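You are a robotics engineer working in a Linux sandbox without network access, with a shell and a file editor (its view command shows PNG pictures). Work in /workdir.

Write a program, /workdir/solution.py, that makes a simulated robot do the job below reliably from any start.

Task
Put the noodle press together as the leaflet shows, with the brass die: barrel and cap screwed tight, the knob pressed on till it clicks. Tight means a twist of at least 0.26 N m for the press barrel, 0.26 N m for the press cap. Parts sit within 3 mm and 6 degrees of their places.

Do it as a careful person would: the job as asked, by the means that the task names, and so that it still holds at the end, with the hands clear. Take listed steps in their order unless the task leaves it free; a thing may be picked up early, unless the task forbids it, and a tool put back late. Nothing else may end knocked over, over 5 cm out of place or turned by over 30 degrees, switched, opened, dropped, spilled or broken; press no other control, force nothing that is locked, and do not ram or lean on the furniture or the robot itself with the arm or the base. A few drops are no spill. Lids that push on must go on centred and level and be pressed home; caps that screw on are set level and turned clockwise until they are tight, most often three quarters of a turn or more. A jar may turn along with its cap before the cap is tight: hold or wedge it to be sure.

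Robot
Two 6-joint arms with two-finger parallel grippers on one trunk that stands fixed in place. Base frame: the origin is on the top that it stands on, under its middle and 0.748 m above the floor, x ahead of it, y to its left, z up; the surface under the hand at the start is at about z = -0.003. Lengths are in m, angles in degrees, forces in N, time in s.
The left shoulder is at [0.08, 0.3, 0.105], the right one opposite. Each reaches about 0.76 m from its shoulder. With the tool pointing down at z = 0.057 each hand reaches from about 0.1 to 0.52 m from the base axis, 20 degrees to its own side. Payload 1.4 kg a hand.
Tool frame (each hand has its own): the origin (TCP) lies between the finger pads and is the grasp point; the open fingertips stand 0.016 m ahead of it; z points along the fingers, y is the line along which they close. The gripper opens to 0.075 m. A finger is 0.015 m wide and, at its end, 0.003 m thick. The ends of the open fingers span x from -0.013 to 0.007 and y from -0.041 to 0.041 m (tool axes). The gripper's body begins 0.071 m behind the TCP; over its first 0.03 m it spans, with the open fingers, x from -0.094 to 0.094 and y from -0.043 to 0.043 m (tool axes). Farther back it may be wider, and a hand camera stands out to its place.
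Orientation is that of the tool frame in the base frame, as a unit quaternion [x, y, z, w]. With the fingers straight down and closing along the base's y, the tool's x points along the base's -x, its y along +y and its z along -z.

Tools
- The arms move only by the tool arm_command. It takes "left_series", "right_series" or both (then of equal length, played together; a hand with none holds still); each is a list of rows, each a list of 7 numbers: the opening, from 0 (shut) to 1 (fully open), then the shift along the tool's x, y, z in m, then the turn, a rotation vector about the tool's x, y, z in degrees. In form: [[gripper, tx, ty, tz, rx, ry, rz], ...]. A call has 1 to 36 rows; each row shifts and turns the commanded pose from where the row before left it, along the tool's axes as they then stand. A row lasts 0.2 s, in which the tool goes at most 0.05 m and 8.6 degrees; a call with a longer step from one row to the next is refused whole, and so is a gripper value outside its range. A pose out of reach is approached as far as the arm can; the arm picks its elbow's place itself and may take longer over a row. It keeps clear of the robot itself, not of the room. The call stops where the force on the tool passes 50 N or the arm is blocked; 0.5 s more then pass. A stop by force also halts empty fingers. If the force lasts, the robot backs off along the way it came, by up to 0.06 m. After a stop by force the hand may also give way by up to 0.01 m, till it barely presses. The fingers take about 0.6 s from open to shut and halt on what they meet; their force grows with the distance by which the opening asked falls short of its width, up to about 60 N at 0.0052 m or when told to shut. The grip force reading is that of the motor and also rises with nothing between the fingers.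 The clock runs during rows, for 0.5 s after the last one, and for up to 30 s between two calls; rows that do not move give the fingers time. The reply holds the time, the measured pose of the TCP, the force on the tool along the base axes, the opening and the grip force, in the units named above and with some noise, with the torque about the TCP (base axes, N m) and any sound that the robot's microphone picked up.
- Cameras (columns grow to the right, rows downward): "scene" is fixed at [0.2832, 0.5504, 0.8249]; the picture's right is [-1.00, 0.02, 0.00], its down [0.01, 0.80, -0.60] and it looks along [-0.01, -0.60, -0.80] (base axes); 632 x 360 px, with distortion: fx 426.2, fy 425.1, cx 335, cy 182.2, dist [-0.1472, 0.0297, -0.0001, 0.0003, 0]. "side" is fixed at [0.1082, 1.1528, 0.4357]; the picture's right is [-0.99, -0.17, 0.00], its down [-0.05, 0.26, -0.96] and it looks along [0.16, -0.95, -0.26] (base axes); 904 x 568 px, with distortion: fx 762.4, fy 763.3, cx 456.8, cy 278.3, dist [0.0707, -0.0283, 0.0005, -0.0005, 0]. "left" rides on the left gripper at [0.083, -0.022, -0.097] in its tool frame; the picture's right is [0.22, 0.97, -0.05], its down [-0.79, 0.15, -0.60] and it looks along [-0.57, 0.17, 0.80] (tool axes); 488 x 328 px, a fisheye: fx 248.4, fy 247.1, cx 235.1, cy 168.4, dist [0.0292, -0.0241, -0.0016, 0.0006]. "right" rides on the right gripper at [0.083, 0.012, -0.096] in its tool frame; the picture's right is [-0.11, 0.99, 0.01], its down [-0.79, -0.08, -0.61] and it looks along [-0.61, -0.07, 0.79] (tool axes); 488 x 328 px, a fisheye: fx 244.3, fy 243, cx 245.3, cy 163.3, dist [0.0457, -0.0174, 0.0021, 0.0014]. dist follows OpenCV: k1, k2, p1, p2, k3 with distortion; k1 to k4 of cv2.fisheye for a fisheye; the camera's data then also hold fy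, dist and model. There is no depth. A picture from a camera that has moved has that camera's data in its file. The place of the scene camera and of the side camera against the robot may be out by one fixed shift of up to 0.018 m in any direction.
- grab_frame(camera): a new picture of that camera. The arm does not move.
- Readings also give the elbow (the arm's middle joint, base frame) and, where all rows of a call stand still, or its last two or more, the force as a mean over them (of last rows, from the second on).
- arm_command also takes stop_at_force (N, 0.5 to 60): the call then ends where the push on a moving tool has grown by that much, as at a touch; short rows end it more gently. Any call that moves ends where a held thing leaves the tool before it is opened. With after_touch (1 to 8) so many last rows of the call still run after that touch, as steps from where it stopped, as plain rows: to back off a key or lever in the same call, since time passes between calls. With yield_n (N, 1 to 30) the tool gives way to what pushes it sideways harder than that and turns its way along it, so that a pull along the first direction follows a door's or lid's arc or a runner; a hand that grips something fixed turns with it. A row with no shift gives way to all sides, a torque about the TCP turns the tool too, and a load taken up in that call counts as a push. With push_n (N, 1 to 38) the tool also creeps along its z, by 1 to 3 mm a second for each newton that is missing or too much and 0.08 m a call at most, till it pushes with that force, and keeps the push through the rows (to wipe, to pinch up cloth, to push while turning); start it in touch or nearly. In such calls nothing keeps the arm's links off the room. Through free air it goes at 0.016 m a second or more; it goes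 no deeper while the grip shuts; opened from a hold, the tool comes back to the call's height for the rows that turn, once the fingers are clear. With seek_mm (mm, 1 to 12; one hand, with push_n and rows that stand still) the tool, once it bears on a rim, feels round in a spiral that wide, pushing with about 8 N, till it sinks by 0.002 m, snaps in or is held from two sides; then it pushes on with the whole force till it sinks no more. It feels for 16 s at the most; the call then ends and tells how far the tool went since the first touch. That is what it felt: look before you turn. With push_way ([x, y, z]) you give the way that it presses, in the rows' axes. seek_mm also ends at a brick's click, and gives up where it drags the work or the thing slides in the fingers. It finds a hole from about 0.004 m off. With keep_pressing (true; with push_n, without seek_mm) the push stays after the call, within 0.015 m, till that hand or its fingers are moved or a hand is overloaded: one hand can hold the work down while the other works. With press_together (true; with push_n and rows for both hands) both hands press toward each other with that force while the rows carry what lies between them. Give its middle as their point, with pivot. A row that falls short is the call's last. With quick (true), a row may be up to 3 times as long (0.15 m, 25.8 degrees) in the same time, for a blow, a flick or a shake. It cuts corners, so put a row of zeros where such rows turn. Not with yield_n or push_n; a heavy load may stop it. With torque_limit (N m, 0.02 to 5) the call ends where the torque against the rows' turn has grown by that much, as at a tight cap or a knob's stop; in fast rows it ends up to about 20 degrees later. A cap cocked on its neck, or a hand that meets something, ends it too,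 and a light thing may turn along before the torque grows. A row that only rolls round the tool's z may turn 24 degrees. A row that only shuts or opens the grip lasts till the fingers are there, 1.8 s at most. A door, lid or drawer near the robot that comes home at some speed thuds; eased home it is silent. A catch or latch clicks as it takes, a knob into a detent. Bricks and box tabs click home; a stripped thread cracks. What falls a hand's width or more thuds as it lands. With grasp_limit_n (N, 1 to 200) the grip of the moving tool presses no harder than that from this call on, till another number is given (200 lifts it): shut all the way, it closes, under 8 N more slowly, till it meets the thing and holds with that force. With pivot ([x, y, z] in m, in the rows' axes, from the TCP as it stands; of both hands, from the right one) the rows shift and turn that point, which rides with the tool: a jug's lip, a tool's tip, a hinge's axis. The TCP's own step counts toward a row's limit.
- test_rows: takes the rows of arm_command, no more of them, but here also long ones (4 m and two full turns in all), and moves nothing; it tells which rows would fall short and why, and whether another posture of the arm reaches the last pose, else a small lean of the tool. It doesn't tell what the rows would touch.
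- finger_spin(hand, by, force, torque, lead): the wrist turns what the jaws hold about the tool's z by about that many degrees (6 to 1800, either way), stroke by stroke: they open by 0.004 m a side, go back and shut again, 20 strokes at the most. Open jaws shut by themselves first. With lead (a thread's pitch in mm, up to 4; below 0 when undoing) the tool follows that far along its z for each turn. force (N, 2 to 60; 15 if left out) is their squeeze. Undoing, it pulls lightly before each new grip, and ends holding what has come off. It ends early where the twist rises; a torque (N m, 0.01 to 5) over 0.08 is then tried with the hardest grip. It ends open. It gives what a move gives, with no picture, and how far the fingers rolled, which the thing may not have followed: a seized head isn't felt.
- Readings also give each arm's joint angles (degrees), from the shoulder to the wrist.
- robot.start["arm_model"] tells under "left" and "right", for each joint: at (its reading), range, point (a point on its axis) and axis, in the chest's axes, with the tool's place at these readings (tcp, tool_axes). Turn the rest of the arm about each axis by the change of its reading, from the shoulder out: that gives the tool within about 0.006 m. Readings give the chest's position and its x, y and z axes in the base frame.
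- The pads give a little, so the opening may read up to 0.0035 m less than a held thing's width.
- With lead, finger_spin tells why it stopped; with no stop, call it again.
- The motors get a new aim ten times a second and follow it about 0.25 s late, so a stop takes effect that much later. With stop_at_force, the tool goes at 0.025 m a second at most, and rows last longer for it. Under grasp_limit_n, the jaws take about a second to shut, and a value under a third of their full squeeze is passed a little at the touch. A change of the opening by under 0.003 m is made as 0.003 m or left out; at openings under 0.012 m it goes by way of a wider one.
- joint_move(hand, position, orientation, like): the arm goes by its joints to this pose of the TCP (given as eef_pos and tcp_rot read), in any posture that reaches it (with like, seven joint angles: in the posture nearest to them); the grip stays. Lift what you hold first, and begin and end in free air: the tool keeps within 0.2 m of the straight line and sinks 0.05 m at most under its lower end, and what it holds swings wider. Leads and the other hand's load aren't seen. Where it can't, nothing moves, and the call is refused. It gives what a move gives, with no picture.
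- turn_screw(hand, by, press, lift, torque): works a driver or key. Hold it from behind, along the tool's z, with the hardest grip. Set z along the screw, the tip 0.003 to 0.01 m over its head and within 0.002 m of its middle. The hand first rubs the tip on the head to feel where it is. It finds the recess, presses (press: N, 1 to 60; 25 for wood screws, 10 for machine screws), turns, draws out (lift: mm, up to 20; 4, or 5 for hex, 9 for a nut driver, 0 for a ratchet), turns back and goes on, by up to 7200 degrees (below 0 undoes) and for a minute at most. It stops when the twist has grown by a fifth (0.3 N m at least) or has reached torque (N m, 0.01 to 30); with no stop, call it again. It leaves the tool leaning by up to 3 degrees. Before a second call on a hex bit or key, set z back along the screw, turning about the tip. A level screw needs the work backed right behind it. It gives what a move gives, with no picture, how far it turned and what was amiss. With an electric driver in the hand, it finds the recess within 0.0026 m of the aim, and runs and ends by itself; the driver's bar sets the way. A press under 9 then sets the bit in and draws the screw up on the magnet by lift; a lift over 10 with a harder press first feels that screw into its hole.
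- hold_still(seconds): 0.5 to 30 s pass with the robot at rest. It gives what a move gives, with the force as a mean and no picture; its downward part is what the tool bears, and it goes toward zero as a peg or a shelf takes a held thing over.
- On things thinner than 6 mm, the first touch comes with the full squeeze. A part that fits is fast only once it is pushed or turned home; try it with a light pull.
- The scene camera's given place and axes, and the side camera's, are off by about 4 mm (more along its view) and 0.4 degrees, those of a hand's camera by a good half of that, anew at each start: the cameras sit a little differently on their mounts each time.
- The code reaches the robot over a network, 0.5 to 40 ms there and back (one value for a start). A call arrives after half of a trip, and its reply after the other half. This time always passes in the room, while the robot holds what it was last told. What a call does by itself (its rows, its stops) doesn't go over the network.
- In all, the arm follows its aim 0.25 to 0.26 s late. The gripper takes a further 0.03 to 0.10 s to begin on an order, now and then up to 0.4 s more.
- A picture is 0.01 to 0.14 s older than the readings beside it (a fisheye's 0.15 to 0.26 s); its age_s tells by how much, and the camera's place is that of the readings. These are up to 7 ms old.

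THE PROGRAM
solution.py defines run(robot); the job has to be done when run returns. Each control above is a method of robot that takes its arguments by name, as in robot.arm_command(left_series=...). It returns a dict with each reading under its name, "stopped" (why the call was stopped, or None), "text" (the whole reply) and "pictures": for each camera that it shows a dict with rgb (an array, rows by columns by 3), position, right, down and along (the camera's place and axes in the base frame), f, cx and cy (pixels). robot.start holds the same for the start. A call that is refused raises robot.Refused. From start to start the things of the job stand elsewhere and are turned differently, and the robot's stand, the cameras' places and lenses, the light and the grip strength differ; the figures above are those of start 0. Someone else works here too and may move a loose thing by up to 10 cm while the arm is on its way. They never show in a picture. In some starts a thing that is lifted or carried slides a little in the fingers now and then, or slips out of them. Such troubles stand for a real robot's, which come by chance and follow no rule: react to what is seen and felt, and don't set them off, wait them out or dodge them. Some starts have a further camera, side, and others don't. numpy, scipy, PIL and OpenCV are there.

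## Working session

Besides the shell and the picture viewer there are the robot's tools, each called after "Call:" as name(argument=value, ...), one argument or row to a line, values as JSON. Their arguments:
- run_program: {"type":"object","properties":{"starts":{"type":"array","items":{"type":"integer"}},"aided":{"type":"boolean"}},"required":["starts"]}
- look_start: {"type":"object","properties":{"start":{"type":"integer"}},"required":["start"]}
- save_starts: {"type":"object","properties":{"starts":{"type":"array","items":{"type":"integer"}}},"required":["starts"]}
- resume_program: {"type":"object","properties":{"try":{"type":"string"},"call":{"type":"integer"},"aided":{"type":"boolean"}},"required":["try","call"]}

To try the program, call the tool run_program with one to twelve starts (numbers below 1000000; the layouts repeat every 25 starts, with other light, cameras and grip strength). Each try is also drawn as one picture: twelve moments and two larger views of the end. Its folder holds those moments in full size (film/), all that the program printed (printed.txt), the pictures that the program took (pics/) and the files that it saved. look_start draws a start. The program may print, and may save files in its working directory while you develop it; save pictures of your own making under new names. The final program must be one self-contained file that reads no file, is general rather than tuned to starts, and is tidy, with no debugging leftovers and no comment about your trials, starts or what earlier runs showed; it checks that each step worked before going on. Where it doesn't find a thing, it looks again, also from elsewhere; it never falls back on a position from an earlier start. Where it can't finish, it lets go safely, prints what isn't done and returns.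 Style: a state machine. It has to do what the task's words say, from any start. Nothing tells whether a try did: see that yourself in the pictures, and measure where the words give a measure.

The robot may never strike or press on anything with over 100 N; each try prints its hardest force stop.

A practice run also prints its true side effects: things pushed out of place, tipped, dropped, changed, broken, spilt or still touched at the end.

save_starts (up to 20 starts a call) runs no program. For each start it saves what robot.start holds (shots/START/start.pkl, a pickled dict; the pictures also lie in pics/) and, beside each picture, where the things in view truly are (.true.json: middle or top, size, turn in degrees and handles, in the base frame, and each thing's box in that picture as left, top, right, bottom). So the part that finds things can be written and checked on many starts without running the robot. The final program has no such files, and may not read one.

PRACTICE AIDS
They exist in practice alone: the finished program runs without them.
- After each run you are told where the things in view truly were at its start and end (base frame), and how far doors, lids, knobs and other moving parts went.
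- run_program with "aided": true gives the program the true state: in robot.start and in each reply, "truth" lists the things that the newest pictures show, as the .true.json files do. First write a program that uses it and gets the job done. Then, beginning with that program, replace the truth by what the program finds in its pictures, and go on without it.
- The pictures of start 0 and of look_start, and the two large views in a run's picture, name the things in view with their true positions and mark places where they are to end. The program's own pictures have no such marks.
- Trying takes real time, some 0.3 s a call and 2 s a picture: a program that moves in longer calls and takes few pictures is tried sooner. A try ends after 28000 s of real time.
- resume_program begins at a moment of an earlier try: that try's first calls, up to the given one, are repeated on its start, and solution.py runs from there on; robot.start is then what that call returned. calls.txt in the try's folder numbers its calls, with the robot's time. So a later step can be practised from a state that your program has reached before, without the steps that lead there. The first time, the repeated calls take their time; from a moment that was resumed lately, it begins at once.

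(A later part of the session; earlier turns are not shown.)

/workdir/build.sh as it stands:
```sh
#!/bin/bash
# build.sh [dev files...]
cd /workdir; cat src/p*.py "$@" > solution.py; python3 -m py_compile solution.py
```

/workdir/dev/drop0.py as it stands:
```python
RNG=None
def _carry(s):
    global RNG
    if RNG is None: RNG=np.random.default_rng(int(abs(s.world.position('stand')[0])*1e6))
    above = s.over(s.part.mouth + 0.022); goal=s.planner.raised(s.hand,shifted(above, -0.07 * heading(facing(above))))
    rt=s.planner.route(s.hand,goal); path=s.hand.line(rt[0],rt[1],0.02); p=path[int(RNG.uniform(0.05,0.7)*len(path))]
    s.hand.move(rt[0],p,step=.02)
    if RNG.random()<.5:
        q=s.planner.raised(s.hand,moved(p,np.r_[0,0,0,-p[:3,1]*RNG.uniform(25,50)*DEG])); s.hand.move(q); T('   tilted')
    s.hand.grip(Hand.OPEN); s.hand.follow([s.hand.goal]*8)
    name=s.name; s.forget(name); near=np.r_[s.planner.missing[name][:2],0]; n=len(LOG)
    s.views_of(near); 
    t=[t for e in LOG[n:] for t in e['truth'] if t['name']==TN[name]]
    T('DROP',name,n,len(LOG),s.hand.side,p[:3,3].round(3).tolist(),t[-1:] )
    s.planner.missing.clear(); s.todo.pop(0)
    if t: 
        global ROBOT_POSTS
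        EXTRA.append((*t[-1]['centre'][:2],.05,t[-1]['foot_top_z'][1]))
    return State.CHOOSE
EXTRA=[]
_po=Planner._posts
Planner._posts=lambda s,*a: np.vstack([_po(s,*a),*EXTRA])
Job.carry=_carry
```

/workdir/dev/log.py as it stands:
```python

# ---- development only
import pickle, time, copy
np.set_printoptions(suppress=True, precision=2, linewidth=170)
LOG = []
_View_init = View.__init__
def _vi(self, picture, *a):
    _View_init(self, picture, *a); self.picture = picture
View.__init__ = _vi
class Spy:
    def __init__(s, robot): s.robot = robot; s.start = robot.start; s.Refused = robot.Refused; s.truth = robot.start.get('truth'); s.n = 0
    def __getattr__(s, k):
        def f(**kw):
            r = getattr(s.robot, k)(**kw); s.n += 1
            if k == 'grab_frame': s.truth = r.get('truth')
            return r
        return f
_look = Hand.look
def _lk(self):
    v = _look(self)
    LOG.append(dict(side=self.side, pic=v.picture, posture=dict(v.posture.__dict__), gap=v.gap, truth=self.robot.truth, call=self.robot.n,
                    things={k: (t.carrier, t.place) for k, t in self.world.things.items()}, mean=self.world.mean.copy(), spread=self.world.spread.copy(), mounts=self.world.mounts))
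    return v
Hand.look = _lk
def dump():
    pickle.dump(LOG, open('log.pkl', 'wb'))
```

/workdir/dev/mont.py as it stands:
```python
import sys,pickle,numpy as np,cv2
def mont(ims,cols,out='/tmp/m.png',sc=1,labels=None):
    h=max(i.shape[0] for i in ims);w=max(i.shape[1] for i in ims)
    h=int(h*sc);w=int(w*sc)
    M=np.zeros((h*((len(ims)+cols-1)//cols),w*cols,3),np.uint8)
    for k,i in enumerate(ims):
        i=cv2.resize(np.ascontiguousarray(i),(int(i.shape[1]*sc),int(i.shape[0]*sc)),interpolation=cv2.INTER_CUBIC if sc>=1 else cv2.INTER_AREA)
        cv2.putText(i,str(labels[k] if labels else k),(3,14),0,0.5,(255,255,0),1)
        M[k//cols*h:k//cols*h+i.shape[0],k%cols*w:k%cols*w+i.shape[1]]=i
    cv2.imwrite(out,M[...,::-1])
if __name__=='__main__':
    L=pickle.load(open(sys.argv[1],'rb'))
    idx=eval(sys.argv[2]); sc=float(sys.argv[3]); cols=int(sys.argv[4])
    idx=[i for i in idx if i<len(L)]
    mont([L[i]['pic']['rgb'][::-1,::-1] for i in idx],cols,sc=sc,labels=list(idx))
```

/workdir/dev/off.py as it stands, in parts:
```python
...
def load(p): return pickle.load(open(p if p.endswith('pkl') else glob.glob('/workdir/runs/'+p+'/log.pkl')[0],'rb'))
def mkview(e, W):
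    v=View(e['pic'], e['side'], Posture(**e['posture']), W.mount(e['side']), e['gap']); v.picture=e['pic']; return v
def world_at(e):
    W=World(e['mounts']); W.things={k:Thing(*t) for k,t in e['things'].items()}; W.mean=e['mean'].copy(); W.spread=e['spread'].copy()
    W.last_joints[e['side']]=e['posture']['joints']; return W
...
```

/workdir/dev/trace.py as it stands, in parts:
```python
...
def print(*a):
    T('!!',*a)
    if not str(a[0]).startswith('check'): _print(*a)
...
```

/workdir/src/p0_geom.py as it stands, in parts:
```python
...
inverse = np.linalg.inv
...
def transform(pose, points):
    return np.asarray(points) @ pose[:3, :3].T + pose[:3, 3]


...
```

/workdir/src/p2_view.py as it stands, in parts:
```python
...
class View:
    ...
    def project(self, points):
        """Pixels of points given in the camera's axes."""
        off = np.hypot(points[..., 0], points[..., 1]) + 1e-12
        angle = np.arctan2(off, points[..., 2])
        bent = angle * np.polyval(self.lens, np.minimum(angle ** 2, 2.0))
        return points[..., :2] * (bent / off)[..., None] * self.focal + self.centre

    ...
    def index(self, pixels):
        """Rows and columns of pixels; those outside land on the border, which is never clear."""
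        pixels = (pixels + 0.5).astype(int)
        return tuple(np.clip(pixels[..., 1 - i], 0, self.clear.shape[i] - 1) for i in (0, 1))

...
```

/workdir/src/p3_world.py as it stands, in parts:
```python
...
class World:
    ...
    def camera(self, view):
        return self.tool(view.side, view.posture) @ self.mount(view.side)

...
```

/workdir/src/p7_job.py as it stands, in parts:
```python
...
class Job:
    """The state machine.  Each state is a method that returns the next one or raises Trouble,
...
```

```bash
cd /workdir && grep -h DROP runs/027_start0/trace.txt | head -2; cat > dev/drops.py <<'E'
import glob,re
def drops(g='027_*'):
    for f in sorted(glob.glob('/workdir/runs/'+g+'/trace.txt')):
        tl=False
        for l in open(f):
            if 'tilted' in l: tl=True
            m=re.match(r'DROP (\w+) (\d+) (\d+) (\w+) (\[.*?\]) (.*)',l)
            if m:
                t=eval(m[6]); yield dict(run=f.split('/')[-2],name=m[1],a=int(m[2]),b=int(m[3]),p=eval(m[5]),t=t[0] if t else None,tilted=tl); tl=False
if __name__=='__main__':
    for d in sorted(drops(),key=lambda d:(d['name'],d['tilted'])):
        t=d['t']; print(d['run'],d['name'],d['tilted'],d['p'],t and (t['centre'],t['tilt'],t['foot_top_z']))
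E
python3 dev/drops.py
```

```text
DROP die 19 22 left [0.307, 0.194, 0.166] [{'name': 'brass die', 'centre': [0.307, 0.197, 0.005], 'size': [0.042, 0.042, 0.008], 'yaw': -27.0, 'tilt': 0, 'foot_top_z': [0.001, 0.009]}]
DROP barrel 37 40 left [0.393, 0.157, 0.199] [{'name': 'press barrel', 'centre': [0.525, 0.197, 0.029], 'size': [0.057, 0.055, 0.091], 'yaw': -137.0, 'tilt': 101, 'foot_top_z': [-0.012, 0.069]}]
027_start10 barrel False [0.465, 0.357, 0.204] ([0.624, 0.323, 0.047], 151, [-0.011, 0.104])
027_start13 barrel False [0.368, 0.299, 0.202] ([0.368, 0.308, 0.049], 0, [0.003, 0.096])
027_start0 barrel True [0.393, 0.157, 0.199] ([0.525, 0.197, 0.029], 101, [-0.012, 0.069])
027_start15 barrel True [0.265, 0.435, 0.195] ([0.344, 0.569, 0.023], 98, [-0.02, 0.066])
027_start18 barrel True [0.338, 0.344, 0.2] ([0.389, 0.539, 0.021], 94, [-0.017, 0.06])
027_start2 barrel True [0.354, -0.052, 0.198] ([0.369, -0.025, 0.048], 0, [0.003, 0.093])
027_start20 barrel True [0.501, 0.236, 0.203] ([0.489, 0.269, 0.043], 0, [-0.003, 0.09])
027_start6 barrel True [0.291, 0.484, 0.197] ([0.225, 0.417, 0.029], 98, [-0.014, 0.072])
027_start9 barrel True [0.433, 0.338, 0.207] ([0.358, 0.58, 0.029], 94, [-0.014, 0.071])
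027_start0 die False [0.307, 0.194, 0.166] ([0.307, 0.197, 0.005], 0, [0.001, 0.009])
027_start6 die False [0.221, 0.418, 0.164] ([0.219, 0.415, 0.001], 0, [-0.003, 0.004])
027_start10 die True [0.367, 0.444, 0.166] ([0.38, 0.443, 0.003], 0, [-0.001, 0.007])
027_start13 die True [0.274, 0.256, 0.17] ([0.304, 0.254, 0.011], 168, [0.001, 0.021])
027_start15 die True [0.181, 0.541, 0.16] ([0.231, 0.616, -0.002], 0, [-0.005, 0.002])
027_start18 die True [0.271, 0.35, 0.165] ([0.331, 0.381, -0.002], 180, [-0.006, 0.002])
027_start2 die True [0.303, -0.182, 0.165] ([0.323, -0.162, 0.003], 0, [-0.001, 0.007])
027_start20 die True [0.435, 0.227, 0.17] ([0.517, 0.223, 0.001], 0, [-0.003, 0.005])
027_start3 die True [0.309, 0.218, 0.175] ([0.332, 0.216, 0.002], 0, [-0.002, 0.006])
027_start9 die True [0.389, 0.35, 0.172] ([0.489, 0.346, 0.001], 0, [-0.003, 0.005])
```

```bash
cd /workdir && sed -i "s/s.over(s.part.mouth + 0.022)/s.over(s.part.mouth + 0.022,guide='stand')/; s/uniform(25,50)/uniform(15,35)/" dev/drop0.py && cat >> dev/drop0.py <<'E'
_sv=Job.survey
def _sv2(s):
    s.todo=['piston','cap','knob']; return _sv(s)
Job.survey=_sv2
E
./build.sh dev/log.py dev/trace.py dev/drop0.py
```

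```text
(no output)
```

Call:
run_program(
  starts=[0,2,3,6,9,10,13,18],
  aided=true,
)

```text
start 0: the program ran to its end; ended at 197 s after 133 calls; force stops 0; side effects: press piston was dropped, not set down; press cap was dropped, not set down; picture: runs/028_start0/film.png
truly, at the start (base frame, m): press stand middle [0.387, 0.027, 0.044], turned -3.0 degrees; brass die middle [0.268, 0.261, 0.005], turned -5.0 degrees; press piston middle [0.384, -0.203, 0.064], turned 63.0 degrees; press barrel middle [0.404, 0.291, 0.046], turned -70.0 degrees; press cap middle [0.218, -0.188, 0.011], turned 75.0 degrees; wooden knob middle [0.287, -0.322, 0.02], turned 139.0 degrees; blue tray middle [0.361, 0.317, 0.003], turned -95.0 degrees; blue tray middle [0.327, -0.284, 0.003], turned -92.0 degrees; star die middle [0.294, 0.363, 0.005], turned 175.0 degrees; noodle press leaflet middle [0.64, 0.081, 0.13], turned -96.0 degrees
truly, at the end (base frame, m): press stand middle [0.387, 0.027, 0.044], turned -3.0 degrees; brass die middle [0.268, 0.261, 0.005], turned -5.0 degrees; press piston middle [0.394, -0.094, 0.06], turned 78.0 degrees; press barrel middle [0.404, 0.291, 0.046], turned -70.0 degrees; press cap middle [0.335, -0.352, 0.011], turned -13.0 degrees; wooden knob middle [0.204, -0.001, 0.016], turned 157.0 degrees; star die middle [0.294, 0.363, 0.005], turned 175.0 degrees; blue tray middle [0.327, -0.284, 0.003], turned -92.0 degrees; blue tray middle [0.361, 0.317, 0.003], turned -95.0 degrees
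The press is together.

start 2: the program ran to its end; ended at 192 s after 134 calls; force stops 0; side effects: press cap was dropped, not set down; press piston was dropped, not set down; picture: runs/028_start2/film.png
truly, at the start (base frame, m): press stand middle [0.354, -0.299, 0.046], turned 145.0 degrees; brass die middle [0.211, 0.011, 0.007], turned -149.0 degrees; press piston middle [0.326, -0.514, 0.066], turned -89.0 degrees; press barrel middle [0.336, 0.014, 0.048], turned 92.0 degrees; press cap middle [0.194, -0.445, 0.013], turned 54.0 degrees; wooden knob middle [0.209, -0.624, 0.021], turned 153.0 degrees; blue tray middle [0.254, -0.543, 0.005], turned -98.0 degrees; star die middle [0.247, 0.126, 0.007], turned 165.0 degrees; blue tray middle [0.305, 0.069, 0.005], turned -105.0 degrees; noodle press leaflet middle [0.561, -0.333, 0.132], turned -99.0 degrees
truly, at the end (base frame, m): 
The press is together.

start 3: the program ran to its end; ended at 197 s after 121 calls; force stops 0; side effects: press cap was dropped, not set down; press piston was dropped, not set down; picture: runs/028_start3/film.png
truly, at the start (base frame, m): press stand middle [0.364, 0.054, 0.048], turned -44.0 degrees; brass die middle [0.253, 0.327, 0.006], turned 132.0 degrees; press piston middle [0.371, -0.205, 0.069], turned 10.0 degrees; press barrel middle [0.387, 0.372, 0.05], turned -115.0 degrees; press cap middle [0.208, -0.157, 0.013], turned 145.0 degrees; wooden knob middle [0.232, -0.274, 0.022], turned -125.0 degrees; blue tray middle [0.307, -0.249, 0.004], turned -89.0 degrees; blue tray middle [0.34, 0.405, 0.004], turned -101.0 degrees; star die middle [0.279, 0.458, 0.006], turned 169.0 degrees; noodle press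 leaflet middle [0.638, 0.023, 0.131], turned -92.0 degrees
truly, at the end (base frame, m): press stand middle [0.364, 0.054, 0.048], turned -44.0 degrees; brass die middle [0.253, 0.327, 0.006], turned 132.0 degrees; press piston middle [0.273, -0.209, 0.015], turned -59.0 degrees; press barrel middle [0.387, 0.372, 0.05], turned -115.0 degrees; press cap middle [0.218, -0.21, 0.013], turned 10.0 degrees; wooden knob middle [0.232, -0.274, 0.022], turned -125.0 degrees; star die middle [0.279, 0.458, 0.006], turned 169.0 degrees; blue tray middle [0.34, 0.405, 0.004], turned -101.0 degrees; blue tray middle [0.307, -0.249, 0.004], turned -89.0 degrees
PLAN: no hand gets at the knob
PLAN: no hand gets at the knob
PLAN: no hand gets at the knob
PLAN: no hand gets at the knob
PLAN: no hand gets at the knob
PLAN: no hand gets at the knob
PLAN: no hand gets at the knob
PLAN: no hand gets at the knob
PLAN: no hand gets at the knob
PLAN: no hand gets at the knob
Not done: knob.

start 6: the program ran to its end; ended at 195 s after 133 calls; force stops 0; side effects: press piston was dropped, not set down; press cap was dropped, not set down; picture: runs/028_start6/film.png
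truly, at the start (base frame, m): press stand middle [0.299, 0.289, 0.043], turned -167.0 degrees; brass die middle [0.152, 0.498, 0.005], turned -75.0 degrees; press piston middle [0.338, 0.071, 0.063], turned -161.0 degrees; press barrel middle [0.261, 0.568, 0.046], turned -35.0 degrees; press cap middle [0.181, 0.106, 0.011], turned -89.0 degrees; wooden knob middle [0.25, 0.082, 0.019], turned 154.0 degrees; noodle press leaflet middle [0.525, 0.338, 0.13], turned -84.0 degrees; blue tray middle [0.26, 0.005, 0.003], turned -85.0 degrees; blue tray middle [0.219, 0.588, 0.003], turned -91.0 degrees; star die middle [0.149, 0.629, 0.005], turned 179.0 degrees
truly, at the end (base frame, m): press stand middle [0.299, 0.29, 0.043], turned -166.0 degrees; brass die middle [0.152, 0.498, 0.005], turned -75.0 degrees; press piston middle [0.357, 0.208, 0.009], turned 126.0 degrees; press barrel middle [0.261, 0.568, 0.046], turned -35.0 degrees; press cap middle [0.225, 0.23, 0.008], turned 61.0 degrees; wooden knob middle [0.138, 0.189, 0.015], turned 138.0 degrees; blue tray middle [0.219, 0.588, 0.003], turned -91.0 degrees; star die middle [0.149, 0.629, 0.005], turned 179.0 degrees; noodle press leaflet middle [0.525, 0.338, 0.13], turned -84.0 degrees
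The press is together.

start 9: the program ran to its end; ended at 204 s after 137 calls; force stops 0; side effects: press piston was dropped, not set down; press cap was dropped, not set down; picture: runs/028_start9/film.png
truly, at the start (base frame, m): press stand middle [0.434, 0.226, 0.047], turned -30.0 degrees; brass die middle [0.387, 0.48, 0.005], turned -19.0 degrees; press piston middle [0.401, 0.061, 0.067], turned 101.0 degrees; press barrel middle [0.484, 0.499, 0.049], turned -103.0 degrees; press cap middle [0.274, 0.059, 0.012], turned 19.0 degrees; wooden knob middle [0.337, -0.055, 0.02], turned -137.0 degrees; star die middle [0.379, 0.593, 0.005], turned 166.0 degrees; blue tray middle [0.438, 0.537, 0.003], turned -104.0 degrees; blue tray middle [0.323, -0.018, 0.003], turned -96.0 degrees
truly, at the end (base frame, m): press stand middle [0.434, 0.226, 0.047], turned -30.0 degrees; brass die middle [0.387, 0.48, 0.005], turned -19.0 degrees; press piston middle [0.435, 0.087, 0.067], turned 106.0 degrees; press barrel middle [0.484, 0.499, 0.049], turned -103.0 degrees; press cap middle [0.313, 0.178, 0.008], turned 19.0 degrees; wooden knob middle [0.456, 0.003, 0.02], turned -151.0 degrees; star die middle [0.379, 0.593, 0.005], turned 166.0 degrees; blue tray middle [0.438, 0.537, 0.003], turned -104.0 degrees
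The press is together.

start 10: the program ran to its end; ended at 204 s after 137 calls; force stops 0; side effects: press cap was dropped, not set down; press piston was dropped, not set down; picture: runs/028_start10/film.png
truly, at the start (base frame, m): press stand middle [0.425, 0.195, 0.043], turned -14.0 degrees; brass die middle [0.356, 0.474, 0.003], turned -2.0 degrees; press piston middle [0.361, -0.061, 0.063], turned -135.0 degrees; press barrel middle [0.497, 0.469, 0.045], turned 146.0 degrees; press cap middle [0.222, -0.046, 0.009], turned 107.0 degrees; wooden knob middle [0.218, 0.043, 0.018], turned 130.0 degrees; star die middle [0.384, 0.572, 0.003], turned 164.0 degrees; blue tray middle [0.44, 0.514, 0.001], turned -106.0 degrees; blue tray middle [0.296, -0.1, 0.001], turned -109.0 degrees
truly, at the end (base frame, m): press stand middle [0.425, 0.195, 0.043], turned -14.0 degrees; brass die middle [0.356, 0.474, 0.003], turned -2.0 degrees; press piston middle [0.407, -0.023, 0.063], turned -128.0 degrees; press barrel middle [0.497, 0.469, 0.045], turned 146.0 degrees; press cap middle [0.294, 0.023, 0.009], turned 122.0 degrees; wooden knob middle [0.309, -0.018, 0.018], turned -96.0 degrees; star die middle [0.384, 0.572, 0.003], turned 164.0 degrees; blue tray middle [0.44, 0.514, 0.001], turned -106.0 degrees; blue tray middle [0.296, -0.1, 0.001], turned -109.0 degrees
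The press is together.

start 13: the program ran to its end; ended at 250 s after 168 calls; force stops 0; side effects: press cap was dropped, not set down; press piston was dropped, not set down; picture: runs/028_start13/film.png
truly, at the start (base frame, m): press stand middle [0.359, 0.097, 0.047], turned 109.0 degrees; brass die middle [0.212, 0.323, 0.007], turned 33.0 degrees; press piston middle [0.387, -0.175, 0.067], turned 94.0 degrees; press barrel middle [0.362, 0.345, 0.049], turned -81.0 degrees; press cap middle [0.338, -0.107, 0.013], turned 118.0 degrees; wooden knob middle [0.222, -0.182, 0.022], turned -87.0 degrees; blue tray middle [0.322, -0.217, 0.005], turned -93.0 degrees; blue tray middle [0.289, 0.386, 0.005], turned -93.0 degrees; star die middle [0.221, 0.429, 0.007], turned 177.0 degrees; noodle press leaflet middle [0.606, 0.099, 0.131], turned -87.0 degrees
truly, at the end (base frame, m): press stand middle [0.359, 0.097, 0.047], turned 109.0 degrees; brass die middle [0.212, 0.323, 0.007], turned 33.0 degrees; press piston middle [0.514, -0.196, 0.013], turned 57.0 degrees; press barrel middle [0.362, 0.345, 0.049], turned -81.0 degrees; press cap middle [0.416, -0.144, 0.013], turned -30.0 degrees; wooden knob middle [0.225, 0.203, 0.021], turned -132.0 degrees; star die middle [0.221, 0.429, 0.007], turned 177.0 degrees; blue tray middle [0.289, 0.386, 0.005], turned -93.0 degrees; blue tray middle [0.322, -0.218, 0.005], turned -93.0 degrees
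TAKE: the cap has slipped out of the fingers
The press is together.

start 18: the program ran to its end; ended at 207 s after 133 calls; force stops 0; side effects: press piston was dropped, not set down; press cap was dropped, not set down; picture: runs/028_start18/film.png
truly, at the start (base frame, m): press stand middle [0.358, 0.189, 0.039], turned -77.0 degrees; brass die middle [0.226, 0.41, -0.002], turned 109.0 degrees; press piston middle [0.431, -0.077, 0.059], turned -123.0 degrees; press barrel middle [0.332, 0.432, 0.041], turned 102.0 degrees; press cap middle [0.316, -0.139, 0.004], turned 83.0 degrees; wooden knob middle [0.271, -0.193, 0.013], turned 147.0 degrees; star die middle [0.211, 0.506, -0.002], turned -178.0 degrees; blue tray middle [0.283, 0.468, -0.004], turned -88.0 degrees; blue tray middle [0.356, -0.137, -0.004], turned -86.0 degrees
truly, at the end (base frame, m): press stand middle [0.358, 0.189, 0.039], turned -77.0 degrees; brass die middle [0.226, 0.41, -0.002], turned 109.0 degrees; press piston middle [0.401, 0.043, 0.005], turned -137.0 degrees; press barrel middle [0.332, 0.432, 0.041], turned 102.0 degrees; press cap middle [0.247, -0.07, 0.004], turned 10.0 degrees; wooden knob middle [0.469, -0.247, 0.013], turned -89.0 degrees; star die middle [0.211, 0.506, -0.002], turned -178.0 degrees; blue tray middle [0.283, 0.468, -0.004], turned -88.0 degrees; blue tray middle [0.356, -0.137, -0.004], turned -85.0 degrees
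The press is together.
```

```bash
cd /workdir && sed -i "s/027_\*/02[78]_*/" dev/drops.py && python3 dev/drops.py | grep 028
```

```text
028_start0 cap False [0.237, -0.154, 0.261] ([0.335, -0.352, 0.011], 180, [0.001, 0.021])
028_start18 cap False [0.35, 0.062, 0.267] ([0.247, -0.07, 0.004], 180, [-0.006, 0.015])
028_start6 cap False [0.233, 0.213, 0.258] ([0.23, 0.229, 0.008], 167, [-0.008, 0.025])
028_start10 cap True [0.282, 0.03, 0.264] ([0.294, 0.023, 0.009], 0, [-0.001, 0.019])
028_start13 cap True [0.334, -0.016, 0.27] ([0.416, -0.144, 0.013], 0, [0.003, 0.023])
028_start2 cap True [0.236, -0.401, 0.265] None
028_start3 cap True [0.252, -0.083, 0.276] ([0.218, -0.21, 0.013], 180, [0.002, 0.023])
028_start9 cap True [0.342, 0.193, 0.274] ([0.313, 0.178, 0.008], 0, [-0.003, 0.018])
028_start0 knob False [0.352, -0.139, 0.271] ([0.204, -0.001, 0.016], 64, [-0.02, 0.051])
028_start13 knob False [0.293, -0.051, 0.286] ([0.225, 0.203, 0.021], 91, [-0.009, 0.051])
028_start18 knob False [0.348, 0.056, 0.274] ([0.469, -0.247, 0.013], 180, [-0.006, 0.032])
028_start2 knob False [0.243, -0.587, 0.274] None
028_start10 knob True [0.299, 0.119, 0.275] ([0.309, -0.018, 0.018], 66, [-0.013, 0.049])
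028_start6 knob True [0.265, 0.21, 0.269] ([0.138, 0.189, 0.015], 64, [-0.017, 0.047])
028_start9 knob True [0.377, 0.065, 0.283] ([0.456, 0.003, 0.02], 180, [0.001, 0.04])
028_start13 piston False [0.372, -0.133, 0.303] ([0.505, -0.187, 0.013], 100, [-0.026, 0.052])
028_start2 piston False [0.32, -0.4, 0.295] ([0.337, -0.358, 0.058], 42, [-0.006, 0.122])
028_start3 piston False [0.358, -0.111, 0.307] ([0.273, -0.209, 0.015], 98, [-0.021, 0.052])
028_start6 piston False [0.302, 0.209, 0.294] ([0.347, 0.216, 0.009], 98, [-0.02, 0.038])
028_start0 piston True [0.365, -0.114, 0.295] ([0.394, -0.094, 0.06], 0, [-0.003, 0.123])
028_start10 piston True [0.374, 0.011, 0.296] ([0.407, -0.023, 0.063], 0, [-0.001, 0.127])
028_start18 piston True [0.414, 0.031, 0.301] ([0.383, 0.034, 0.005], 100, [-0.034, 0.044])
028_start9 piston True [0.394, 0.117, 0.307] ([0.435, 0.087, 0.067], 0, [0.001, 0.133])
```

```bash
cd /workdir/dev && cat > t14.py <<'E'
from off import *
from drops import drops
ims=[];lab=[]
for d in drops():
    t=d['t']
    if not t or (t['tilt']<5 and d['name']!='die'): continue
    L=load(d['run']); best=None
    for e in L[d['a']:d['b']]:
        W=world_at(e); v=mkview(e,W); p=v.project(transform(inverse(W.camera(v)),np.array(t['centre'])))
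        if v.clear[v.index(p)]:
            sc=cv2.distanceTransform(np.uint8(v.clear),cv2.DIST_L2,3)[v.index(p)]
            if best is None or sc>best[0]: best=(sc,p,e)
    if best:
        _,p,e=best; im=cv2.getRectSubPix(np.asarray(e['pic']['rgb'],np.uint8),(100,100),tuple(map(float,p)))
        ims.append(cv2.resize(im,None,fx=2,fy=2,interpolation=cv2.INTER_CUBIC)[::-1,::-1]); lab.append(f"{d['run'][9:]} {t['tilt']}")
    else: print('unseen',d['run'],d['name'])
mont(ims,7,labels=lab)
E
python3 t14.py
```

```text
unseen 028_start13 knob
```

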